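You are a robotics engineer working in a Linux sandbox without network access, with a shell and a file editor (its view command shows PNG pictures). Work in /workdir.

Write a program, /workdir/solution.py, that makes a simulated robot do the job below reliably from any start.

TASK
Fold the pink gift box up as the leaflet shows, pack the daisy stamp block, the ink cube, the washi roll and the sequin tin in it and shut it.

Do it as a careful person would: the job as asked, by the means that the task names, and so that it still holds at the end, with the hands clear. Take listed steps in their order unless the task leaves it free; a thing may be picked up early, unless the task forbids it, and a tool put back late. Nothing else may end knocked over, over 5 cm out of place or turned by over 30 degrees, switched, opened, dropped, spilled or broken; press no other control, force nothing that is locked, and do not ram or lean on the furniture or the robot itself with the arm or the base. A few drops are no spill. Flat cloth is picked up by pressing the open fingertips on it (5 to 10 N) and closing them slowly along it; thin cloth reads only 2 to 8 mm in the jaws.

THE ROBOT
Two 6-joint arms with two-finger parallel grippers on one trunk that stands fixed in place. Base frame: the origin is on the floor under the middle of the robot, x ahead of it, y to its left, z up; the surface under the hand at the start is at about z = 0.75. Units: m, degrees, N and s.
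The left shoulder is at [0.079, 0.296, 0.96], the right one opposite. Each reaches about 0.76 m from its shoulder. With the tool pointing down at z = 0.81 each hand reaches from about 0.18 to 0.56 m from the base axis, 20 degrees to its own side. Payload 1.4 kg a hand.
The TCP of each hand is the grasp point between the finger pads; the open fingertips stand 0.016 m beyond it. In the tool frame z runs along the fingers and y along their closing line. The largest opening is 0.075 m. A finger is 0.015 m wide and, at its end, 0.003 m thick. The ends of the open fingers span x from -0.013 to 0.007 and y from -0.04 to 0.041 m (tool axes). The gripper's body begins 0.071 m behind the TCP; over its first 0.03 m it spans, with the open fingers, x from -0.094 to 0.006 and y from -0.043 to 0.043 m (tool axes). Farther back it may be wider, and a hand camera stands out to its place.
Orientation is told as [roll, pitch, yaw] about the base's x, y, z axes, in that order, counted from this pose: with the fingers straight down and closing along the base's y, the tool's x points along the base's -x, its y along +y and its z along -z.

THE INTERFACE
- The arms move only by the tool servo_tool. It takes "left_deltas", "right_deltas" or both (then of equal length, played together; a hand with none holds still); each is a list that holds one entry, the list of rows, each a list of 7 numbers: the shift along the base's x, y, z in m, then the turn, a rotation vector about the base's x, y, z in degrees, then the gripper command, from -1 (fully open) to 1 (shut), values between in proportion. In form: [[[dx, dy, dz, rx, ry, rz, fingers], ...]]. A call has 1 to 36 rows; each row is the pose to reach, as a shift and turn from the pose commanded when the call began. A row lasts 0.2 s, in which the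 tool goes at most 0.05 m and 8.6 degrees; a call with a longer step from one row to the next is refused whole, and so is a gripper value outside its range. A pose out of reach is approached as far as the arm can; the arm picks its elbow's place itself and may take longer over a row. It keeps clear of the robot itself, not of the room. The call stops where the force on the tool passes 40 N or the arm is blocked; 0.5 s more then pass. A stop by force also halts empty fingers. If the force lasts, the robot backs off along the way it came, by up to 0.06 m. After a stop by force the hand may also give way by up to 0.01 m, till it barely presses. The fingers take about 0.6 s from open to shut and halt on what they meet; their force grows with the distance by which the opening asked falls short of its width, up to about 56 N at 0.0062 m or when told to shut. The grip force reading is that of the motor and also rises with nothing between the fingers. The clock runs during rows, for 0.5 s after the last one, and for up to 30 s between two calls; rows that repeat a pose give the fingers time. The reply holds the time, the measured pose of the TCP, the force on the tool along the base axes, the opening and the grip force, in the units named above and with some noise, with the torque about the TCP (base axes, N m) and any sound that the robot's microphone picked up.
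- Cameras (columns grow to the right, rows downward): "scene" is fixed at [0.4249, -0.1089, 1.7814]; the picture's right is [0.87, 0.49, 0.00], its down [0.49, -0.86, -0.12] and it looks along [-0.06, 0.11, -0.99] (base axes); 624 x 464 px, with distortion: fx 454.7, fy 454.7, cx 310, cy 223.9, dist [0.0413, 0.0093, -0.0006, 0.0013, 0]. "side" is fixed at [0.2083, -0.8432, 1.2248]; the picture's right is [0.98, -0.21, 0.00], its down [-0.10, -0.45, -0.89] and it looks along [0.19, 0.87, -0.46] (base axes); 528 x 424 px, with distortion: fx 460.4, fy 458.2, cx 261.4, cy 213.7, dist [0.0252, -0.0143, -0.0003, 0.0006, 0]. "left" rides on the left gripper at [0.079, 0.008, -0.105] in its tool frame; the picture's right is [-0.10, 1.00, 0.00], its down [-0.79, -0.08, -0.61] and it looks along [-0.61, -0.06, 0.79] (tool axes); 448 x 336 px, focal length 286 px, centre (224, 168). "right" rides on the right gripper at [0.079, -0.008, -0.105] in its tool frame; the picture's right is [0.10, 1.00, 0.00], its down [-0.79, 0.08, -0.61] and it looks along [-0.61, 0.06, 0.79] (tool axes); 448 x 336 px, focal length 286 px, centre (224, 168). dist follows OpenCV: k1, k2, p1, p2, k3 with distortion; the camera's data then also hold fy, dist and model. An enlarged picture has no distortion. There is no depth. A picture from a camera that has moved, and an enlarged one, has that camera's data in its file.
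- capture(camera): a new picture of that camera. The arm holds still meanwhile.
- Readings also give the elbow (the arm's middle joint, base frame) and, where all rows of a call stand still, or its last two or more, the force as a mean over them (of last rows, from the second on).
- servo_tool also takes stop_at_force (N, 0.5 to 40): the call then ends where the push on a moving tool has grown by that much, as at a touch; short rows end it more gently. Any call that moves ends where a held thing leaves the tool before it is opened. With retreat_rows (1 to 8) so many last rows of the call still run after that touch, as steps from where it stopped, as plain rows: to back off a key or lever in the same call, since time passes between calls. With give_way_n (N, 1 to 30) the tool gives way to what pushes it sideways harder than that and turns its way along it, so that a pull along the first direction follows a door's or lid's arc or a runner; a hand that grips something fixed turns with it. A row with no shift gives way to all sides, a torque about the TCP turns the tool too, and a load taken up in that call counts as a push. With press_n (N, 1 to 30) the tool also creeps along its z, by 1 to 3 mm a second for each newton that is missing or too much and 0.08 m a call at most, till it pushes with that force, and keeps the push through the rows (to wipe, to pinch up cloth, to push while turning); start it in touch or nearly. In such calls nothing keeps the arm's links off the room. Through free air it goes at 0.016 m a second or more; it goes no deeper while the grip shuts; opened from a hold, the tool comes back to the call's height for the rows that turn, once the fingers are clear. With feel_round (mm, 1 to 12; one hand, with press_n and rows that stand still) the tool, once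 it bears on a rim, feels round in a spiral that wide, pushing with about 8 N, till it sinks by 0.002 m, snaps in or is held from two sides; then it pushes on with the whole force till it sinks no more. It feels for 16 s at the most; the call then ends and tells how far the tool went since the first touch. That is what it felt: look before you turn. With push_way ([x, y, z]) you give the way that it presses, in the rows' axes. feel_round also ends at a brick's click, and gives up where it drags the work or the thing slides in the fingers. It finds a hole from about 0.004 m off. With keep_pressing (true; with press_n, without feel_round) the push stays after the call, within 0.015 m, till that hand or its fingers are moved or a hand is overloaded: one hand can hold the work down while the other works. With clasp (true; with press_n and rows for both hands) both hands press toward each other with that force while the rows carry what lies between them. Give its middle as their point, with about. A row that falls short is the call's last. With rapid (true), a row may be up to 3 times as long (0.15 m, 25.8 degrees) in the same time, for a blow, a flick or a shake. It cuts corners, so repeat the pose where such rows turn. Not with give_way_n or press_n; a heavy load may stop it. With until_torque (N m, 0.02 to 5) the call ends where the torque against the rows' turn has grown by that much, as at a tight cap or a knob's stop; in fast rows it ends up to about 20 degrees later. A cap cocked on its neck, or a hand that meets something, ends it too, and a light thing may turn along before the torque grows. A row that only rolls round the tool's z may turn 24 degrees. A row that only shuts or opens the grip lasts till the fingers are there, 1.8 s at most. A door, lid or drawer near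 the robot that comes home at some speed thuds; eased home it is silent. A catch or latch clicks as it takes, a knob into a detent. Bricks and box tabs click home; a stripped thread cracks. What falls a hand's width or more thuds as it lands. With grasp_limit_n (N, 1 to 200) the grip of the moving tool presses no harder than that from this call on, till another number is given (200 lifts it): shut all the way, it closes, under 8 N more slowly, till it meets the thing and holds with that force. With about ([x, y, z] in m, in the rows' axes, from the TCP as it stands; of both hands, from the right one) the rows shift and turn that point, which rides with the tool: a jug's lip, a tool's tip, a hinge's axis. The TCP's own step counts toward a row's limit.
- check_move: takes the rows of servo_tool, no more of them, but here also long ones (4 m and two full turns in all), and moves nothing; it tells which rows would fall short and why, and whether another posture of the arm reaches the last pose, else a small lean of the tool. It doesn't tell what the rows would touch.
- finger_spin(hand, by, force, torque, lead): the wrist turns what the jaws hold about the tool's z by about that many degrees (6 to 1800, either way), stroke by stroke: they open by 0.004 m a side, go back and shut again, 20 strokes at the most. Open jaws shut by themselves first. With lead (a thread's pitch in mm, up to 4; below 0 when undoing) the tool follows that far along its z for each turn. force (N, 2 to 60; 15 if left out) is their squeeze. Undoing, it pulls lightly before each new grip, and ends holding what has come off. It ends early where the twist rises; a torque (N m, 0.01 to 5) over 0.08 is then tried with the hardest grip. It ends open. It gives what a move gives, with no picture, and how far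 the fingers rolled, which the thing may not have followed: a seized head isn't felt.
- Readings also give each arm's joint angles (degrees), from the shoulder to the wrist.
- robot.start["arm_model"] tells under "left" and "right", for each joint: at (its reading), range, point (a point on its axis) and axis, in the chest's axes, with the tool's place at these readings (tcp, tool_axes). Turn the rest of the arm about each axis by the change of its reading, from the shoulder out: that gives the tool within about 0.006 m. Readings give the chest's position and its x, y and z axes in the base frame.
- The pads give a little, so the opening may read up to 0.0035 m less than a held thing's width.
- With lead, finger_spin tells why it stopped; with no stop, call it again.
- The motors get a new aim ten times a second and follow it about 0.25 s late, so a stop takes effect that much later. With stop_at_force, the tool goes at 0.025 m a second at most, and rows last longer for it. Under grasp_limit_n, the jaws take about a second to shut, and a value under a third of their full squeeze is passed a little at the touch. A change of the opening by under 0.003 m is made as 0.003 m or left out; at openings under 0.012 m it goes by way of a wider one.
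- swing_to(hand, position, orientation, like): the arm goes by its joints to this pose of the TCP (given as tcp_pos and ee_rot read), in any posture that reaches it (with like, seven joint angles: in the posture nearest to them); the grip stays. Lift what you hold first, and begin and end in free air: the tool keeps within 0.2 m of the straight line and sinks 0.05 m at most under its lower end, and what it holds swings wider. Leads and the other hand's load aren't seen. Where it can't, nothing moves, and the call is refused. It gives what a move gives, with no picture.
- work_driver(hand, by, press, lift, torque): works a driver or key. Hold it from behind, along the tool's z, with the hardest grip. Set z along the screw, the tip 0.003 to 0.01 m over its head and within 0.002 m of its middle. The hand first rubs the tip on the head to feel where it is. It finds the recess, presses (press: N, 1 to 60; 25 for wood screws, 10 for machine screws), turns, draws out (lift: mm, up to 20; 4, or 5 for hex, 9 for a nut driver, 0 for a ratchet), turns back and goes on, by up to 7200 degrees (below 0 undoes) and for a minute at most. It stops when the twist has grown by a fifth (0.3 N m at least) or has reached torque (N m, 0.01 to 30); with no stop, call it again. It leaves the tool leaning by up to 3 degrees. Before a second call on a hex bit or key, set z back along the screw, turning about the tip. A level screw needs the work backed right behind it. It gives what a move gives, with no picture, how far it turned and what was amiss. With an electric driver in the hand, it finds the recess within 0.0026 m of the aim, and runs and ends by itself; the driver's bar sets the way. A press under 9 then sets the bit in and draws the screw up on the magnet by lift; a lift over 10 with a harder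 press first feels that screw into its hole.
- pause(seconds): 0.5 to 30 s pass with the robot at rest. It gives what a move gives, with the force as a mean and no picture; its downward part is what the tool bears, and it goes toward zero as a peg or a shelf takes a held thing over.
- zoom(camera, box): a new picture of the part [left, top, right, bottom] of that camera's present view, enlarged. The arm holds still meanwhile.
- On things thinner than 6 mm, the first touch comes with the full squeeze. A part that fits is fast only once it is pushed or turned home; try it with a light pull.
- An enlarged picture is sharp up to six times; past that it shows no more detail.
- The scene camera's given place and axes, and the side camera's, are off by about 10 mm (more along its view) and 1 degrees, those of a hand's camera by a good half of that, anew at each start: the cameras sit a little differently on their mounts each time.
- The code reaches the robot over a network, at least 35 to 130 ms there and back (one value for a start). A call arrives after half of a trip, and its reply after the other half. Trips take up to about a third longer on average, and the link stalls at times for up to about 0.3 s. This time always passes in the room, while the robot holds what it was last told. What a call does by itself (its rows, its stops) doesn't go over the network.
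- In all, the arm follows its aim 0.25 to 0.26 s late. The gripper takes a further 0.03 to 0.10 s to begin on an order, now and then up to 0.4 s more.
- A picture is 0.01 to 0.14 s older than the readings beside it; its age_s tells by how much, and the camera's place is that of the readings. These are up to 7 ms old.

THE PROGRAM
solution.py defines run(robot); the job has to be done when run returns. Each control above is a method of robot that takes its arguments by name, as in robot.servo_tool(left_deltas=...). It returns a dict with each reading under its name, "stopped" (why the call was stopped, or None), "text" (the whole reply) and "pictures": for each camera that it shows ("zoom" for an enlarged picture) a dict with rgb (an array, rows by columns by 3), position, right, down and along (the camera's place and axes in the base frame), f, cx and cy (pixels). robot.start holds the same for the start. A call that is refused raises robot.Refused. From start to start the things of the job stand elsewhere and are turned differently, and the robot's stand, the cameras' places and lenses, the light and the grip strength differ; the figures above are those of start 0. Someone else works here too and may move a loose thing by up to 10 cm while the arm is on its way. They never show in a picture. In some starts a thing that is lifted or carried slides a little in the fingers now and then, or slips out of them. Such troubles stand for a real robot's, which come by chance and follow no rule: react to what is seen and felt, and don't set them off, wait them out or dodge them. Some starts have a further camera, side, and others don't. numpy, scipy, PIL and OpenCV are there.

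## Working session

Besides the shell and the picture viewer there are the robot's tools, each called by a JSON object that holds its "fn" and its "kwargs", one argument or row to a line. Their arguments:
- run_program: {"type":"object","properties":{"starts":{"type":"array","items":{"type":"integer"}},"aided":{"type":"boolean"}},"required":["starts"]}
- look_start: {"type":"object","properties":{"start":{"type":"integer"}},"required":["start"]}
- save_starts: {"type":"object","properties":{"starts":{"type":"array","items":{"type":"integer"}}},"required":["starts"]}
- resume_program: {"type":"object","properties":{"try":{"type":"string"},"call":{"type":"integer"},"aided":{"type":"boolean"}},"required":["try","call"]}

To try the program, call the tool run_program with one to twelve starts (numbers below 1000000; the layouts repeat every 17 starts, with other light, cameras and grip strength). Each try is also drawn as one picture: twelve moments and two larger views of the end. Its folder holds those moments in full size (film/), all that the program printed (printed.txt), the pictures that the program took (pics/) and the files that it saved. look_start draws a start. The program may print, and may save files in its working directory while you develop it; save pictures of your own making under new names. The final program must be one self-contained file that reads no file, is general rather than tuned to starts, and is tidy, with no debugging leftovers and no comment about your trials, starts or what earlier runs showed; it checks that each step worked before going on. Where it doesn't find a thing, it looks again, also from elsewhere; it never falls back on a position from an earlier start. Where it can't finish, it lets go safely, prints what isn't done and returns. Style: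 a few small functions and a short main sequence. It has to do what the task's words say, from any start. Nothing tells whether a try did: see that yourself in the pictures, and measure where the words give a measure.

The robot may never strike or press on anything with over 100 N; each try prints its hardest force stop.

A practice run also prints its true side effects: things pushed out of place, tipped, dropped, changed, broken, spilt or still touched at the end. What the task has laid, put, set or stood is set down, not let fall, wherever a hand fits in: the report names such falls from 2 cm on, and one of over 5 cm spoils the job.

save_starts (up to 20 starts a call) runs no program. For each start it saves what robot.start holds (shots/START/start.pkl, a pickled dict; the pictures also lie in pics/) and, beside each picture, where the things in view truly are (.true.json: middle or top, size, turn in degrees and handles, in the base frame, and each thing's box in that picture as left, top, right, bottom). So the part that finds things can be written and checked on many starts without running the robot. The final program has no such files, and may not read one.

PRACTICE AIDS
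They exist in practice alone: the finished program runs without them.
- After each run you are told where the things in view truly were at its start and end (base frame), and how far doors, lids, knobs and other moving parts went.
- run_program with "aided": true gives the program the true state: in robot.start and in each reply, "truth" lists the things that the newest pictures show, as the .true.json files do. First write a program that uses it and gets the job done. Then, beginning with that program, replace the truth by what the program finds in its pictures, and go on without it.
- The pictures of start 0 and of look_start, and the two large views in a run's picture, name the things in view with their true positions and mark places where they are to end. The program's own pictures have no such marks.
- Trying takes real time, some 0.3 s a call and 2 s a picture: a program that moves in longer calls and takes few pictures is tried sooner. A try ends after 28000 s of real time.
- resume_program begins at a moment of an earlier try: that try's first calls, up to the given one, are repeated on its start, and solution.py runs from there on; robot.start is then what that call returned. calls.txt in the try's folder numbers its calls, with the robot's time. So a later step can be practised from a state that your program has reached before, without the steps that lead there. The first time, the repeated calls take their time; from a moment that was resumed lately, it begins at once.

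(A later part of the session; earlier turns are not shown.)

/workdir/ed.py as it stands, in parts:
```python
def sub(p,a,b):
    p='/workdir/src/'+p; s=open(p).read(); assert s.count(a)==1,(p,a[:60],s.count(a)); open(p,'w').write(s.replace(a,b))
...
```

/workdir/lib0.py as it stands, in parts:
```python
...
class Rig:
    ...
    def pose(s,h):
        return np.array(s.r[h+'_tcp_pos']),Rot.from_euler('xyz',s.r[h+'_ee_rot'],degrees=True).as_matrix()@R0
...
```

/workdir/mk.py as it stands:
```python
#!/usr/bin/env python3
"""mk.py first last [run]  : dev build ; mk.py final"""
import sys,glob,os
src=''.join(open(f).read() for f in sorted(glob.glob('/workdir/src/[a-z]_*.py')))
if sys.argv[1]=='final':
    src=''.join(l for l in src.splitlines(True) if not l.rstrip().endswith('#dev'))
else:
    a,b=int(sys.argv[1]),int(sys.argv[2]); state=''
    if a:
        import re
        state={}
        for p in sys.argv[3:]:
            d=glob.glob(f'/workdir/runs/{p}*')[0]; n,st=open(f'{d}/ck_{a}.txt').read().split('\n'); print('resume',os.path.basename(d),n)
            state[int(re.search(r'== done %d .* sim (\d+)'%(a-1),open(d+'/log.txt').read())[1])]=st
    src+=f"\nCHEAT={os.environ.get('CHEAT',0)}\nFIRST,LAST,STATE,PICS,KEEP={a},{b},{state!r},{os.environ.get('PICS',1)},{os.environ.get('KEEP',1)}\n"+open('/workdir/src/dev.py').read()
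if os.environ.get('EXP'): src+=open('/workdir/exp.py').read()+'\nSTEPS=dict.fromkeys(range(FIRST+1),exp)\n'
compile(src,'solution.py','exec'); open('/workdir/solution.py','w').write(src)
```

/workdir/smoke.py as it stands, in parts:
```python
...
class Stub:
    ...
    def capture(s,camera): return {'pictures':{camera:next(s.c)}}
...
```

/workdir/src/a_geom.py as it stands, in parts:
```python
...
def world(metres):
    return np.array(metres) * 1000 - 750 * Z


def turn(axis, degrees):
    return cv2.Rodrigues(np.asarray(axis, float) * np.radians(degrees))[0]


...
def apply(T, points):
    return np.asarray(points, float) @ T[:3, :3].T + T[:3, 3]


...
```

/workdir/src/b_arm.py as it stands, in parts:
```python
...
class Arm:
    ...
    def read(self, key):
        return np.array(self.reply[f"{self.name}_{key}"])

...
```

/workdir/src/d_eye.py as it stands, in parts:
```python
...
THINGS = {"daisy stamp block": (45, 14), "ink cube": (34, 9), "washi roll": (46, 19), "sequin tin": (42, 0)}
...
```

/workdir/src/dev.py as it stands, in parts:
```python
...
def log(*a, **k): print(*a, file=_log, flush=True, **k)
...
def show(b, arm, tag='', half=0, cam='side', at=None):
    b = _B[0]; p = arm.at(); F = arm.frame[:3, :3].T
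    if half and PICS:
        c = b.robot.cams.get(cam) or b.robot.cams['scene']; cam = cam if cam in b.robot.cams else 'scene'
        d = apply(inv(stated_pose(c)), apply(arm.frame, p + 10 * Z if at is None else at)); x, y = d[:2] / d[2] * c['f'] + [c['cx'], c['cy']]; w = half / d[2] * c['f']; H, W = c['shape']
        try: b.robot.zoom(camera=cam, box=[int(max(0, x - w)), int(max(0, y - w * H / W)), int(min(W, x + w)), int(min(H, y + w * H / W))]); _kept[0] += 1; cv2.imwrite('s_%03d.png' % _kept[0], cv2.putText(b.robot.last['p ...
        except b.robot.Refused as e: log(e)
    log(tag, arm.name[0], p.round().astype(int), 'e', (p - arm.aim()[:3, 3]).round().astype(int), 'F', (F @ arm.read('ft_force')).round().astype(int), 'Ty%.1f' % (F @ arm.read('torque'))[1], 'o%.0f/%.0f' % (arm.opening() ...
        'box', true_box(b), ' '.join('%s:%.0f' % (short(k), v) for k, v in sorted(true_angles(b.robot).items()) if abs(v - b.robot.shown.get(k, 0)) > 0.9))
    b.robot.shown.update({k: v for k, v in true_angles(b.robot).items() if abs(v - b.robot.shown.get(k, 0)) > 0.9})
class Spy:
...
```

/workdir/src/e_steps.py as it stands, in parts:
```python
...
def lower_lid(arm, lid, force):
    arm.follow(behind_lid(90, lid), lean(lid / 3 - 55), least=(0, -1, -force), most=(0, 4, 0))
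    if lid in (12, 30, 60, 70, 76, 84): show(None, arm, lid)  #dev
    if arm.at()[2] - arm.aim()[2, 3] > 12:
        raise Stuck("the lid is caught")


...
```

```bash
cd /workdir && sed -n 1,38p src/dev.py | cut -c1-250; sed -n 162,293p src/e_steps.py
```

```text
import pickle, time, base64, zlib, traceback
_log = open('log.txt', 'w'); _rows = open('rows.txt', 'w'); _t0 = time.time(); _kept = [0]; _B = []
np.set_printoptions(linewidth=220, suppress=True, precision=1)
def log(*a, **k): print(*a, file=_log, flush=True, **k)
def keep(kind, **data):
    _kept[0] += 1
    if KEEP: pickle.dump(data, open('%s_%03d.pkl' % (kind, _kept[0]), 'wb'))
def remarks(r):
    extra = [l for l in r['text'].split('\n') if not l.startswith(('time', 'left_', 'right_', 'chest', 'stops so far', 'left joints', 'right joints'))]
    if extra: log('TEXT', extra)
def short(n): return ''.join(w[0] for w in n.split()) if ' ' in n else n
def true_angles(robot):
    out = {}
    for t in robot.truth:
        if 'now' in t:
            n = t['name'].replace('pink gift box ', '').replace('right', 'near').replace('left', 'far').replace('lid ', '').replace(' wall', '').replace('wall ', '')
            out[n] = t['now']
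    return out
def true_box(b):
    t = [t for t in b.robot.truth if t['name'] == 'pink gift box']
    if not t: return None
    T = pose(world(t[0]['centre']) - 1.5 * Z, turn(Z, t[0]['yaw'] - 180))
    if not hasattr(b, 'to_mine'): b.to_mine = b.place @ inv(T)
    d = between(np.eye(4), inv(b.place) @ b.to_mine @ T)
    return np.r_[d[[0, 1, 2, 5]], t[0]['tilt']].round().astype(int)
def cheat(b):
    b.robot.capture(camera='scene')
    b.angles.update({k: v for k, v in true_angles(b.robot).items() if k in b.angles})
    t = [t for t in b.robot.truth if t['name'] == 'pink gift box']
    b.place = b.to_mine @ pose(world(t[0]['centre']) * [1, 1, 0], turn(Z, t[0]['yaw'] - 180)); b.place[2, 3] = 0
    log('cheat', b.place[:2, 3], rotvec(b.place[:3, :3])[2].round(), ' '.join('%s:%.0f' % (short(k), v) for k, v in b.angles.items() if abs(v) > 1))
def report(b, names, score, x):
    ta = true_angles(b.robot); off = true_box(b)
    log('  look#%d' % _kept[0], b.place[:2, 3].round(), round(rotvec(b.place[:3, :3])[2], 1), 'sc', int(score), 'off', off, ' '.join('%s %.0f(%s)' % (short(n), b.angles[n], ta.get(n, '?')) for n in names), '#cam', x.round(1) if len(x) and (abs(x) / C
    if off is not None:
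        if norm(off[:2]) > 6 or abs(off[3]) > 3: log('WRONG place')
        for n in names:
            if abs(ta.get(n, b.angles[n]) - b.angles[n]) > (3 if b.angles[n] > 60 or ta.get(n, 0) > 60 else 7): log('WRONG', n)
# ---------------------------------------------------------------- folding with one hand

HEELS = 0, 0, -2, 4, 2  # how far the fingertips are set on their heels, try by try
CLAMP = 16  # the squeeze that closes the fingers while they bear on the table


def tilted(degrees, spin, heel=0):
    """The hand closes across a crease and is rolled about it."""
    return turn(Y, degrees) @ turn(Z, spin) @ turn(Y, heel) @ DOWN


def stand(arm, crease, foot, along, R, finger, sidestep):
    """Stand one fingertip on the card beside a crease, the other one beyond the panel's edge."""
    arm.travel(crease, (foot - sidestep, along, 10), R, 75, finger, height=70)
    arm.go((foot, along, 10), pace=6)
    arm.settle()
    arm.touch()
    return arm.at()[0]


def step_off(bench, name, foot, along, R):
    """Let go, and measure the panel from both its sides."""
    arm, views = bench.right, []
    arm.gap = arm.opening()
    arm.plan(push=-8 * Z).go(gap=75, push=-5 * Z, pace=6)
    arm.plan(push=0 * Z).plan((foot - 5, along, 62), R)
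    for places in range(-15, 30, 10), range(100, 30, -10):
        x = next((x for x in places if arm.reaches(arm.frame @ pose((x, along, 75), R))), 30)
        arm.plan((x, along, 75)).go(rows=2)
        views.append(bench.hand_view(arm))
    bench.look(name, *views)


def prise(bench, name, length, along, spin, heel):
    """Plan to clamp a flat panel between its edge and a fingertip on its parent, and to lift it a little."""
    arm, inner = bench.right, -np.sign(spin)
    foot = stand(arm, bench.crease(name), min(70 - length, 29.5), along, tilted(-2.8, spin, heel), inner, 0)
    arm.finger = 0.3 * inner
    arm.plan(push=-22 * Z).plan(grip=foot + length - 16, rows=7)
    arm.finger = inner
    arm.plan(R=tilted(4, spin, heel), gap=foot + length, grip=foot + length - 8, rows=6)
    return foot


def coax(bench, name, length, along, spin, heel):
    """Hold a flat panel up till it stays just off the table, so that more of its edge can be gripped."""
    arm, foot = bench.right, prise(bench, name, length, along, spin, heel)
    arm.go(R=tilted(length / 6 - 2.8, spin, heel), grip=arm.gap - 8, squeeze=CLAMP)
    bench.robot.pause(seconds=20)
    show(bench, arm, 'coaxed')  #dev
    arm.go(R=tilted(0, spin, heel), grip=arm.gap - 8, rows=6, squeeze=CLAMP)
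    step_off(bench, name, foot, along, tilted(0, spin))


def stroke(bench, name, length, along, spin, heel, roll, squeeze=CLAMP):
    """Roll the hand round a fingertip on a panel's parent, while the other finger takes the panel's edge along.

    Bearing down and rolling are one move, since a halt under load can be taken for a blocked arm.
    """
    def span(tilt):
        rise = min(length * sin(angle) + foot * sin(tilt), 0.98 * length)
        return foot * cos(tilt) + np.sqrt(length ** 2 - rise ** 2)

    arm, angle = bench.right, max(0, bench.angles[name])
    if angle < 10:
        foot = prise(bench, name, length, along, spin, heel)
        if squeeze < CLAMP:
            arm.play(CLAMP)
    else:
        foot, heel = min(70 - length * cos(angle) - HALF_CARD * sin(angle), 0.75 * length), 0
        foot = stand(arm, bench.crease(name), foot, along, tilted(2, spin), -np.sign(spin), 20)
        arm.plan(push=-22 * Z).plan().plan(gap=span(0), rows=3)
    for tilt in 4 + (roll - 4) * np.linspace(0.1, 1, 14) ** 1.5:
        arm.plan(R=tilted(tilt, spin, heel), gap=span(tilt), grip=span(tilt) - 8)
    arm.play(squeeze)
    show(bench, arm, 'roll')  #dev
    if angle > 35:
        bench.robot.pause(seconds=8)
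    step_off(bench, name, foot, along, tilted(0, spin))


def lay_over(bench, name, length, along, spin, over):
    """Stand one finger clear of a raised panel, lay the panel over with the other and let the crease set."""
    def across(degrees):
        x = foot * (1 + 0.63 * cos(degrees)) + np.interp(degrees, (125, 150), (1.5, 4))
        z = foot * 0.63 * sin(degrees) - HALF_CARD * (1 + cos(degrees))
        return dict(R=tilted(np.degrees(np.arctan2(z, x)), spin), gap=min(75, np.hypot(x, z)))

    arm, angle, upright = bench.right, bench.angles[name], tilted(6, spin)
    foot = stand(arm, bench.crease(name), min(57, 70 - length * cos(angle)), along, upright, -np.sign(spin), 15)
    arm.plan(push=-26 * Z).plan()
    for degrees in np.linspace(angle - 5, over, 14):
        arm.plan(**across(degrees))
    arm.play(squeeze=20)
    show(bench, arm, 'over %d' % over)  #dev
    bench.robot.pause(seconds=15)
    step_off(bench, name, foot - 5, along, upright)


def fold_up(bench, name, grasp, least, over, place, roll=40):
    """Work a panel up till it stays at the least angle; card springs back, so it is bent further than that."""
    tries, laid = enumerate(cycle(HEELS)), 0

    def attempt():
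        nonlocal laid
        again, heel = next(tries)
        move_box(bench, *place)
        if again % 2 and bench.angles[name] < 4:
            coax(bench, name, *grasp, heel)
        if bench.angles[name] > grasp[0] + 8:
            lay_over(bench, name, *grasp, over + 3 * min(laid, 2))
            laid += 1
        else:
            stroke(bench, name, *grasp, heel, roll)

    until(bench, lambda: bench.angles[name] > least - 0.4 * laid, attempt, f"the {name} would not stand up", 14, name)


def fold_sides(bench):
    first_place = 400, min(-170, bench.place[1, 3]), yaw_of(bench.place), 100, [(160, -30, 0)]
    second_place = 390, -215, -11, 105, [(-20, 225, 0)]
    fold_up(bench, "far side", (48, 30, -90), UPRIGHT, 155, first_place, roll=54)
    fold_up(bench, "near side", (48, -30, 90), UPRIGHT, 155, second_place)
    inspect(bench, bench.right, "far side", 70 * X)
    fold_up(bench, "far side", (48, 30, -90), UPRIGHT - 3, 155, second_place)


def fold_lid_flaps(bench):
    fold_up(bench, "far wing", (39.7, 225, 90), 89, 161, (*HANDY, 75, [(150, -225, 0)]))
    fold_up(bench, "near wing", (39.7, -225, -90), 89, 161, (*HANDY, 100))
    fold_up(bench, "flap", (39, 15, -90), 63, 120, (*HANDY, 100))
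```

```bash
cd /workdir && python3 - <<'E'
s=open('src/dev.py').read()
s=s.replace("""    b.robot.shown.update(""","""    t = {t['name']: t for t in b.robot.truth}
    if 'pink gift box' in t and b.angles['back'] > 15:
        B = pose(world(t['pink gift box']['centre']), turn(Z, t['pink gift box']['yaw'] - 180))
        ys = {n[:3]: apply(inv(B), world(t[n]['centre']))[:2].round() for n in THINGS if n in t}
        ys = {n: v for n, v in ys.items() if abs(v).max() < 90 and norm(v - _ys.get(n, 0)) > 2}
        if ys: _ys.update(ys); log('   cargo', ys)
    b.robot.shown.update(""")
s=s.replace("_B = []","_B = []; _ys = {}")
open('src/dev.py','w').write(s)
exec(open('/workdir/ed.py').read())
sub('e_steps.py',"if lid in (12, 30, 60, 70, 76, 84): show","if lid in (6, 12, 30, 48, 60, 64, 70, 76, 79, 84): show")
E
PICS=0 ./mk.py 7 7 134_start162
```

```text
resume 134_start162 659
```

{"fn": "resume_program", "kwargs": {
  "try": "133_start162",
  "call": 655,
  "aided": true
}}

```text
start 162: the program ran to its end; ended at 1757 s after 57 calls; force stops 0; side effects: none; picture: runs/135_start162/film.png
truly, at the start (base frame, m): pink gift box middle [0.398, -0.153, 0.751], turned -177.0 degrees; daisy stamp block middle [0.499, 0.195, 0.768], turned -88.0 degrees; pink gift box inside top [0.398, -0.155, 0.753], turned -177.0 degrees; ink cube middle [0.497, 0.115, 0.768], turned -98.0 degrees; washi roll middle [0.409, 0.198, 0.768], turned 88.0 degrees; sequin tin middle [0.407, 0.118, 0.767], turned -82.0 degrees; order board middle [0.453, 0.156, 0.754], turned -92.0 degrees; pink gift box right side middle [0.278, -0.16, 0.751], turned to 0.0 degrees (shut 90.0, open 0.0); pink gift box inner wall middle [0.389, 0.012, 0.751], turned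 to 0.0 degrees (shut 90.0, open 0.0); pink gift box right front ear middle [0.272, -0.047, 0.751], turned to -0.0 degrees (shut 90.0, open 0.0); pink gift box wall top middle [0.391, -0.015, 0.751], turned to -0.0 degrees (shut 90.0, open 0.0); pink gift box front wall middle [0.392, -0.043, 0.751], turned to -0.0 degrees (shut 90.0, open 0.0); pink gift box right back ear middle [0.284, -0.27, 0.751], turned to 0.0 degrees (shut 90.0, open 0.0); pink gift box back wall middle [0.404, -0.264, 0.751], turned to -0.0 degrees (shut 90.0, open 0.0); pink gift box left side middle [0.519, -0.147, 0.751], turned to 0.0 degrees (shut 90.0, open 0.0); pink gift box left front ear middle [0.513, -0.035, 0.751], turned to -0.0 degrees (shut 90.0, open 0.0)
truly, at the end (base frame, m): pink gift box middle [0.396, -0.15, 0.751], turned -178.0 degrees; daisy stamp block middle [0.359, -0.183, 0.763], turned -177.0 degrees; pink gift box inside top [0.397, -0.151, 0.753], turned -178.0 degrees; ink cube middle [0.437, -0.173, 0.763], turned -147.0 degrees; washi roll middle [0.356, -0.121, 0.763], turned 31.0 degrees; sequin tin middle [0.436, -0.115, 0.762], turned -134.0 degrees; pink gift box right back ear middle [0.33, -0.236, 0.776], turned to 89.4 degrees (shut 90.0, open 0.0); pink gift box back wall middle [0.4, -0.237, 0.776], turned to 87.5 degrees (shut 90.0, open 0.0); pink gift box left back ear middle [0.469, -0.23, 0.776], turned to 89.4 degrees (shut 90.0, open 0.0); pink gift box right lid wing middle [0.306, -0.158, 0.777], turned to 92.8 degrees (shut 90.0, open 0.0); pink gift box right side middle [0.3, -0.154, 0.776], turned to 89.6 degrees (shut 90.0, open 0.0); pink gift box lid middle [0.397, -0.157, 0.796], turned to 94.8 degrees (shut 90.0, open 0.0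)
truly, parts that move: pink gift box right side turns from 90 (shut) to 0 (open) degrees: 0 at the start, 0 to 143.7 on the way, 89.6 at the end; pink gift box inner wall turns from 90 (shut) to 0 (open) degrees: 0 at the start, -1.3 to 109.5 on the way, 89.1 at the end; pink gift box right front ear turns from 90 (shut) to 0 (open) degrees: -0 at the start, -21.5 to 151 on the way, 89.6 at the end; pink gift box wall top turns from 90 (shut) to 0 (open) degrees: -0 at the start, -0 to 98.4 on the way, 90.1 at the end; pink gift box front wall turns from 90 (shut) to 0 (open) degrees: -0 at the start, -0.1 to 90.8 on the way, 89.4 at the end; pink gift box right back ear turns from 90 (shut) to 0 (open) degrees: 0 at the start, -21.5 to 150 on the way, 89.4 at the end; pink gift box back wall turns from 90 (shut) to 0 (open) degrees: -0 at the start, -0.2 to 90.5 on the way, 87.5 at the end; pink gift box left side turns from 90 (shut) to 0 (open) degrees: 0 at the start, 0 to 142 on the way, 89.2 at the end
```

```bash
cd /workdir && cut -c1-190 runs/135_*/log.txt
```

```text
  elsewhere? [  3.2 -53.6   0.    0.    0.   -4. ]
  look#1 [ 379. -155.] -0.3 sc 108 off [1 1 0 0 0] back 32(33.1) #cam 
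goal 381 -150 0
hold l [-3 73 57] e [-5 -7  5] F [-1  1 19] Ty-0.1 o44/8 box [1 1 0 0 0] fbe:85 ffe:90 fs:89 flap:66 front:90 inner:92 nbe:89 nfe:90 ns:89 top:87
   cargo {'dai': array([-38., -32.]), 'ink': array([ 39., -26.]), 'was': array([-40.,  28.]), 'seq': array([40., 31.])}
6 r [ -7 -78 169] e [-7 -2 -1] F [ 1 -2 -1] Ty-0.0 o0/18 box [1 1 0 0 0] fw:94 inner:90 lid:7 nw:93 top:89
12 r [ -9 -68 160] e [-9 -3 -3] F [ 2 -2  0] Ty-0.0 o0/17 box [1 1 0 0 0] lid:10
30 r [ -8 -42 136] e [-8 -4 -2] F [ 0 -2  2] Ty0.0 o0/17 box [1 1 0 0 0] back:90 lid:29
48 r [-10 -19 111] e [-10  -5  -7] F [ 1 -1  3] Ty0.0 o0/17 box [1 1 0 0 0] lid:50
60 r [-11  -7  93] e [-11  -6  -8] F [ 1 -1  3] Ty0.0 o0/17 box [1 1 0 0 0] lid:63
horn l [-1 70 44] e [-1 -1 -1] F [ 0  1 -2] Ty0.0 o35/0 box [1 2 0 0 0] 
64 r [-8  2 95] e [-8 -1 -1] F [ 0 -1  1] Ty0.0 o0/17 box [2 3 0 1 0] lid:65
70 r [-8  5 91] e [-8 -2  6] F [-3 -8 10] Ty0.1 o0/17 box [2 3 0 1 0] lid:66
levered l [ 2 82 37] e [ 2  7 -5] F [-1  3 -1] Ty-0.0 o19/0 box [8 9 0 1 0] flap:100
76 r [-2 10 81] e [-2  0  5] F [-1 -2  6] Ty0.0 o0/17 box [7 8 0 2 0] back:88 lid:76
   cargo {'was': array([-38.,  30.])}
79 r [-2 13 75] e [-2  1  4] F [-1 -2  7] Ty0.0 o0/17 box [7 8 0 2 0] back:89 flap:106 lid:78
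84 r [-3 12 63] e [-3 -1  1] F [ 1 -1  5] Ty0.0 o0/17 box [7 8 0 2 0] back:87 flap:111 lid:88
   cargo {'was': array([-40.,  29.])}
pressed r [-7 11 52] e [-7 -2  0] F [-1  1  7] Ty0.0 o0/18 box [ 5 10  0  2  0] flap:85 lid:95
   cargo {'was': array([-39.,  31.]), 'seq': array([41., 33.])}
  elsewhere? [129.5 175.4   0.    0.    0.  -32. ]
  look#2 [ 388. -151.] 2.7 sc 43 off [0 1 0 0 0] lid 92(94.8) back 88(87.5) flap 80(?) #cam 
WRONG lid
== done 7 shut_lid call 716 sim 1757 real 1700
```

```bash
cd /workdir && cat > probe.py <<'E'
def run(robot):
    import numpy as np
    s = robot.start
    print({k: v for k, v in s.items() if k.startswith(('left', 'right')) and 'joint' not in k}, s.get('text', '')[-300:])
    for cam in ('scene', 'side', 'left', 'right'):
        try: r = robot.capture(camera=cam)
        except Exception as e: print(cam, e); continue
        if cam == 'scene' or cam == 'side':
            print(cam, [(t['name'].replace('pink gift box ', ''), t.get('now', (np.array(t['centre']) * 1000).round().tolist()), t.get('yaw') if 'now' not in t else '', t.get('tilt') if 'now' not in t else '') for t in r['truth']])
E
cp probe.py solution.py; tail -57 runs/135_*/calls.txt | awk '{printf "%s %.1f | ", $1,$2-p; p=$2}'
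```

```text
656 1629.0 | 657 7.8 | 658 0.0 | 659 7.5 | 660 0.1 | 661 13.4 | 662 0.7 | 663 0.8 | 664 0.8 | 665 0.8 | 666 0.8 | 667 0.7 | 668 0.8 | 669 0.8 | 670 2.0 | 671 5.7 | 672 5.5 | 673 1.2 | 674 0.9 | 675 1.0 | 676 1.0 | 677 1.0 | 678 1.1 | 679 1.0 | 680 1.0 | 681 1.0 | 682 0.9 | 683 2.0 | 684 1.9 | 685 1.4 | 686 1.0 | 687 1.1 | 688 1.4 | 689 1.4 | 690 1.4 | 691 1.2 | 692 0.8 | 693 1.0 | 694 0.8 | 695 1.1 | 696 1.2 | 697 1.0 | 698 1.0 | 699 1.0 | 700 0.8 | 701 1.0 | 702 3.4 | 703 1.4 | 704 15.6 | 705 0.8 | 706 1.1 | 707 6.9 | 708 5.3 | 709 6.8 | 710 0.1 | 711 6.2 | 712 0.1 | 
```

{"fn": "resume_program", "kwargs": {
  "try": "133_start162",
  "call": 695,
  "aided": true
}}

```text
start 162: the program ran to its end; ended at 1701 s after 4 calls; force stops 0; side effects: kit box inner is still touched; kit box lid is still touched; kit box flap is still touched; picture: runs/136_start162/film.png
truly, at the start (base frame, m): pink gift box middle [0.398, -0.153, 0.751], turned -177.0 degrees; daisy stamp block middle [0.499, 0.195, 0.768], turned -88.0 degrees; pink gift box inside top [0.398, -0.155, 0.753], turned -177.0 degrees; ink cube middle [0.497, 0.115, 0.768], turned -98.0 degrees; washi roll middle [0.409, 0.198, 0.768], turned 88.0 degrees; sequin tin middle [0.407, 0.118, 0.767], turned -82.0 degrees; order board middle [0.453, 0.156, 0.754], turned -92.0 degrees; pink gift box right side middle [0.278, -0.16, 0.751], turned to 0.0 degrees (shut 90.0, open 0.0); pink gift box inner wall middle [0.389, 0.012, 0.751], turned to 0.0 degrees (shut 90.0, open 0.0); pink gift box right front ear middle [0.272, -0.047, 0.751], turned to -0.0 degrees (shut 90.0, open 0.0); pink gift box wall top middle [0.391, -0.015, 0.751], turned to -0.0 degrees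 (shut 90.0, open 0.0); pink gift box front wall middle [0.392, -0.043, 0.751], turned to -0.0 degrees (shut 90.0, open 0.0); pink gift box right back ear middle [0.284, -0.27, 0.751], turned to 0.0 degrees (shut 90.0, open 0.0); pink gift box back wall middle [0.404, -0.264, 0.751], turned to -0.0 degrees (shut 90.0, open 0.0); pink gift box left side middle [0.519, -0.147, 0.751], turned to 0.0 degrees (shut 90.0, open 0.0); pink gift box left front ear middle [0.513, -0.035, 0.751], turned to -0.0 degrees (shut 90.0, open 0.0)
truly, at the end (base frame, m): pink gift box middle [0.393, -0.145, 0.751], turned -179.0 degrees; daisy stamp block middle [0.355, -0.175, 0.763], turned -179.0 degrees; washi roll middle [0.353, -0.091, 0.763], turned 28.0 degrees; sequin tin middle [0.433, -0.09, 0.762], turned -134.0 degrees; pink gift box wall top middle [0.392, -0.061, 0.8], turned to 86.9 degrees (shut 90.0, open 0.0); pink gift box front wall middle [0.392, -0.058, 0.776], turned to 89.4 degrees (shut 90.0, open 0.0); pink gift box inner wall middle [0.392, -0.065, 0.776], turned to 92.3 degrees (shut 90.0, open 0.0); pink gift box lid middle [0.394, -0.156, 0.822], turned to 78.4 degrees (shut 90.0, open 0.0); pink gift box lid flap middle [0.392, -0.076, 0.824], turned to 98.5 degrees (shut 90.0, open 0.0); pink gift box right lid wing middle [0.303, -0.15, 0.805], turned to 93.0 degrees (shut 90.0, open 0.0); pink gift box left lid wing middle [0.484, -0.146, 0.805], turned to 93.8 degrees (shut 90.0, open 0.0); pink gift box back wall middle [0.395, -0.233, 0.776], turned to 85.8 degrees (shut 90.0, open 0.0); pink gift box right side middle [0.297, -0.147, 0.776], turned to 89.1 degrees (shut 90.0, open 0.0); pink gift box right back ear middle [0.325, -0.23, 0.776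], turned to 89.3 degrees (shut 90.0, open 0.0); pink gift box left side middle [0.49, -0.143, 0.776], turned to 89.1 degrees (shut 90.0, open 0.0); order board middle [0.452, 0.154, 0.754], turned -91.0 degrees
truly, parts that move: pink gift box right side turns from 90 (shut) to 0 (open) degrees: 0 at the start, 0 to 89.1 on the way, 89.1 at the end; pink gift box inner wall turns from 90 (shut) to 0 (open) degrees: 0 at the start, 0 to 96.1 on the way, 92.3 at the end; pink gift box right front ear turns from 90 (shut) to 0 (open) degrees: -0 at the start, -0 to -0 on the way, -0 at the end; pink gift box wall top turns from 90 (shut) to 0 (open) degrees: -0 at the start, -0 to 86.9 on the way, 86.9 at the end; pink gift box front wall turns from 90 (shut) to 0 (open) degrees: -0 at the start, -0 to 89.4 on the way, 89.4 at the end; pink gift box right back ear turns from 90 (shut) to 0 (open) degrees: 0 at the start, 0 to 90.1 on the way, 89.3 at the end; pink gift box back wall turns from 90 (shut) to 0 (open) degrees: -0 at the start, -0 to 90.5 on the way, 85.8 at the end; pink gift box left side turns from 90 (shut) to 0 (open) degrees: 0 at the start, 0 to 89.1 on the way, 89.1 at the end
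{'left_tcp_pos': [0.3775, -0.0777, 0.8075], 'left_ee_rot': [-29.6, -22.8, 13.0], 'left_ft_force': [1.6, -2.0, -1.4], 'left_torque': [0.06, 0.0, 0.01], 'left_opening': 0.0192, 'left_grasp_force': 0.0, 'left_elbow': [0.179, 0.174, 1.175], 'right_tcp_pos': [0.3856, -0.1503, 0.8429], 'right_ee_rot': [34.3, -17.2, -15.7], 'right_ft_force': [1.1, -0.3, 4.6], 'right_torque': [0.04, 0.04, 0.02], 'right_opening': 0.0, 'right_grasp_force': 17.1, 'right_elbow': [0.138, -0.2851, 1.2169]} ening: 0.0
right_grasp_force: 17.1
right_joint angles: [11.1, 13.1, 0.0, 132.0, 4.1, 66.9, 27.9]
right_elbow: [0.138, -0.2851, 1.2169]
right joints allow a turn about the tool's z of: [90.0, -150.0]
chest position: [-0.0001, -0.0, 0.96]
chest axes: [[1.0, 0.0, 0.0], [0.0, 1.0, 0.0], [0.0, 0.0, 1.0]]
scene [('pink gift box', [393.0, -145.0, 751.0], -179.0, 0), ('washi roll', [353.0, -91.0, 763.0], 28.0, 0), ('sequin tin', [433.0, -90.0, 762.0], -134.0, 0), ('wall top', 86.9, '', ''), ('front wall', 89.4, '', ''), ('inner wall', 92.3, '', ''), ('lid', 78.4, '', ''), ('lid flap', 98.5, '', ''), ('right lid wing', 93.0, '', ''), ('left lid wing', 93.8, '', ''), ('back wall', 85.8, '', ''), ('right side', 89.1, '', ''), ('right back ear', 89.3, '', ''), ('left side', 89.1, '', ''), ('order board', [452.0, 154.0, 754.0], -91.0, 0), ('gift box leaflet', [691.0, -169.0, 883.0], -92.0, 0)]
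side [('pink gift box', [393.0, -145.0, 751.0], -179.0, 0), ('sequin tin', [433.0, -90.0, 762.0], -134.0, 0), ('wall top', 86.9, '', ''), ('front wall', 89.4, '', ''), ('inner wall', 92.3, '', ''), ('lid', 78.4, '', ''), ('lid flap', 98.5, '', ''), ('right lid wing', 93.0, '', ''), ('left lid wing', 93.8, '', ''), ('back wall', 85.8, '', ''), ('right side', 89.1, '', ''), ('right back ear', 89.3, '', ''), ('left side', 89.1, '', ''), ('order board', [452.0, 154.0, 754.0], -91.0, 0), ('gift box leaflet', [691.0, -169.0, 883.0], -92.0, 0)]
```

```bash
cd /workdir; ls; cp solution_final_v3.py solution.py; wc -l src/*; cat mk.py
```

```text
__pycache__
blk.pkl
ck.py
dg.py
dry17.py
dryall.py
ed.py
endm.py
ev.py
evA.txt
evC.txt
ev_A.pkl
ev_C.pkl
exp.py
exp_lid_ok.py
flat.py
fr.py
fw.py
kin.py
kin2.py
ld.py
lg.sh
lib0.py
lib1.py
lk.py
lk2.py
lookoff.py
mk.py
mont.py
mont2.py
off.py
pics
pk.py
pr.py
probe.py
reach.py
reg.py
reg_lid.pkl
replay.py
runs
sc.py
shots
sm.sh
smoke.py
sol_dev_keep.py
solution.py
solution_final_v1.py
solution_final_v2.py
solution_final_v3.py
src
src_final_v2
src_hook
src_v1
src_v10
src_v2
src_v3
src_v4
src_v5
src_v6
src_v7
src_v8
src_v9
st1.py
st2.py
start0
statics.py
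t1.png
t1.py
t10.py
t11.py
t13.py
t2.py
t3.py
t4.py
t5.py
t6.out
t6.py
t7.py
t8.py
t9.py
v.sh
v1.png
var_A.py
var_C.py
vis0.py
   81 src/a_geom.py
  303 src/b_arm.py
   72 src/c_box.py
  372 src/d_eye.py
   84 src/dev.py
  780 src/e_steps.py
 1692 total
#!/usr/bin/env python3
"""mk.py first last [run]  : dev build ; mk.py final"""
import sys,glob,os
src=''.join(open(f).read() for f in sorted(glob.glob('/workdir/src/[a-z]_*.py')))
if sys.argv[1]=='final':
    src=''.join(l for l in src.splitlines(True) if not l.rstrip().endswith('#dev'))
else:
    a,b=int(sys.argv[1]),int(sys.argv[2]); state=''
    if a:
        import re
        state={}
        for p in sys.argv[3:]:
            d=glob.glob(f'/workdir/runs/{p}*')[0]; n,st=open(f'{d}/ck_{a}.txt').read().split('\n'); print('resume',os.path.basename(d),n)
            state[int(re.search(r'== done %d .* sim (\d+)'%(a-1),open(d+'/log.txt').read())[1])]=st
    src+=f"\nCHEAT={os.environ.get('CHEAT',0)}\nFIRST,LAST,STATE,PICS,KEEP={a},{b},{state!r},{os.environ.get('PICS',1)},{os.environ.get('KEEP',1)}\n"+open('/workdir/src/dev.py').read()
if os.environ.get('EXP'): src+=open('/workdir/exp.py').read()+'\nSTEPS=dict.fromkeys(range(FIRST+1),exp)\n'
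compile(src,'solution.py','exec'); open('/workdir/solution.py','w').write(src)
```

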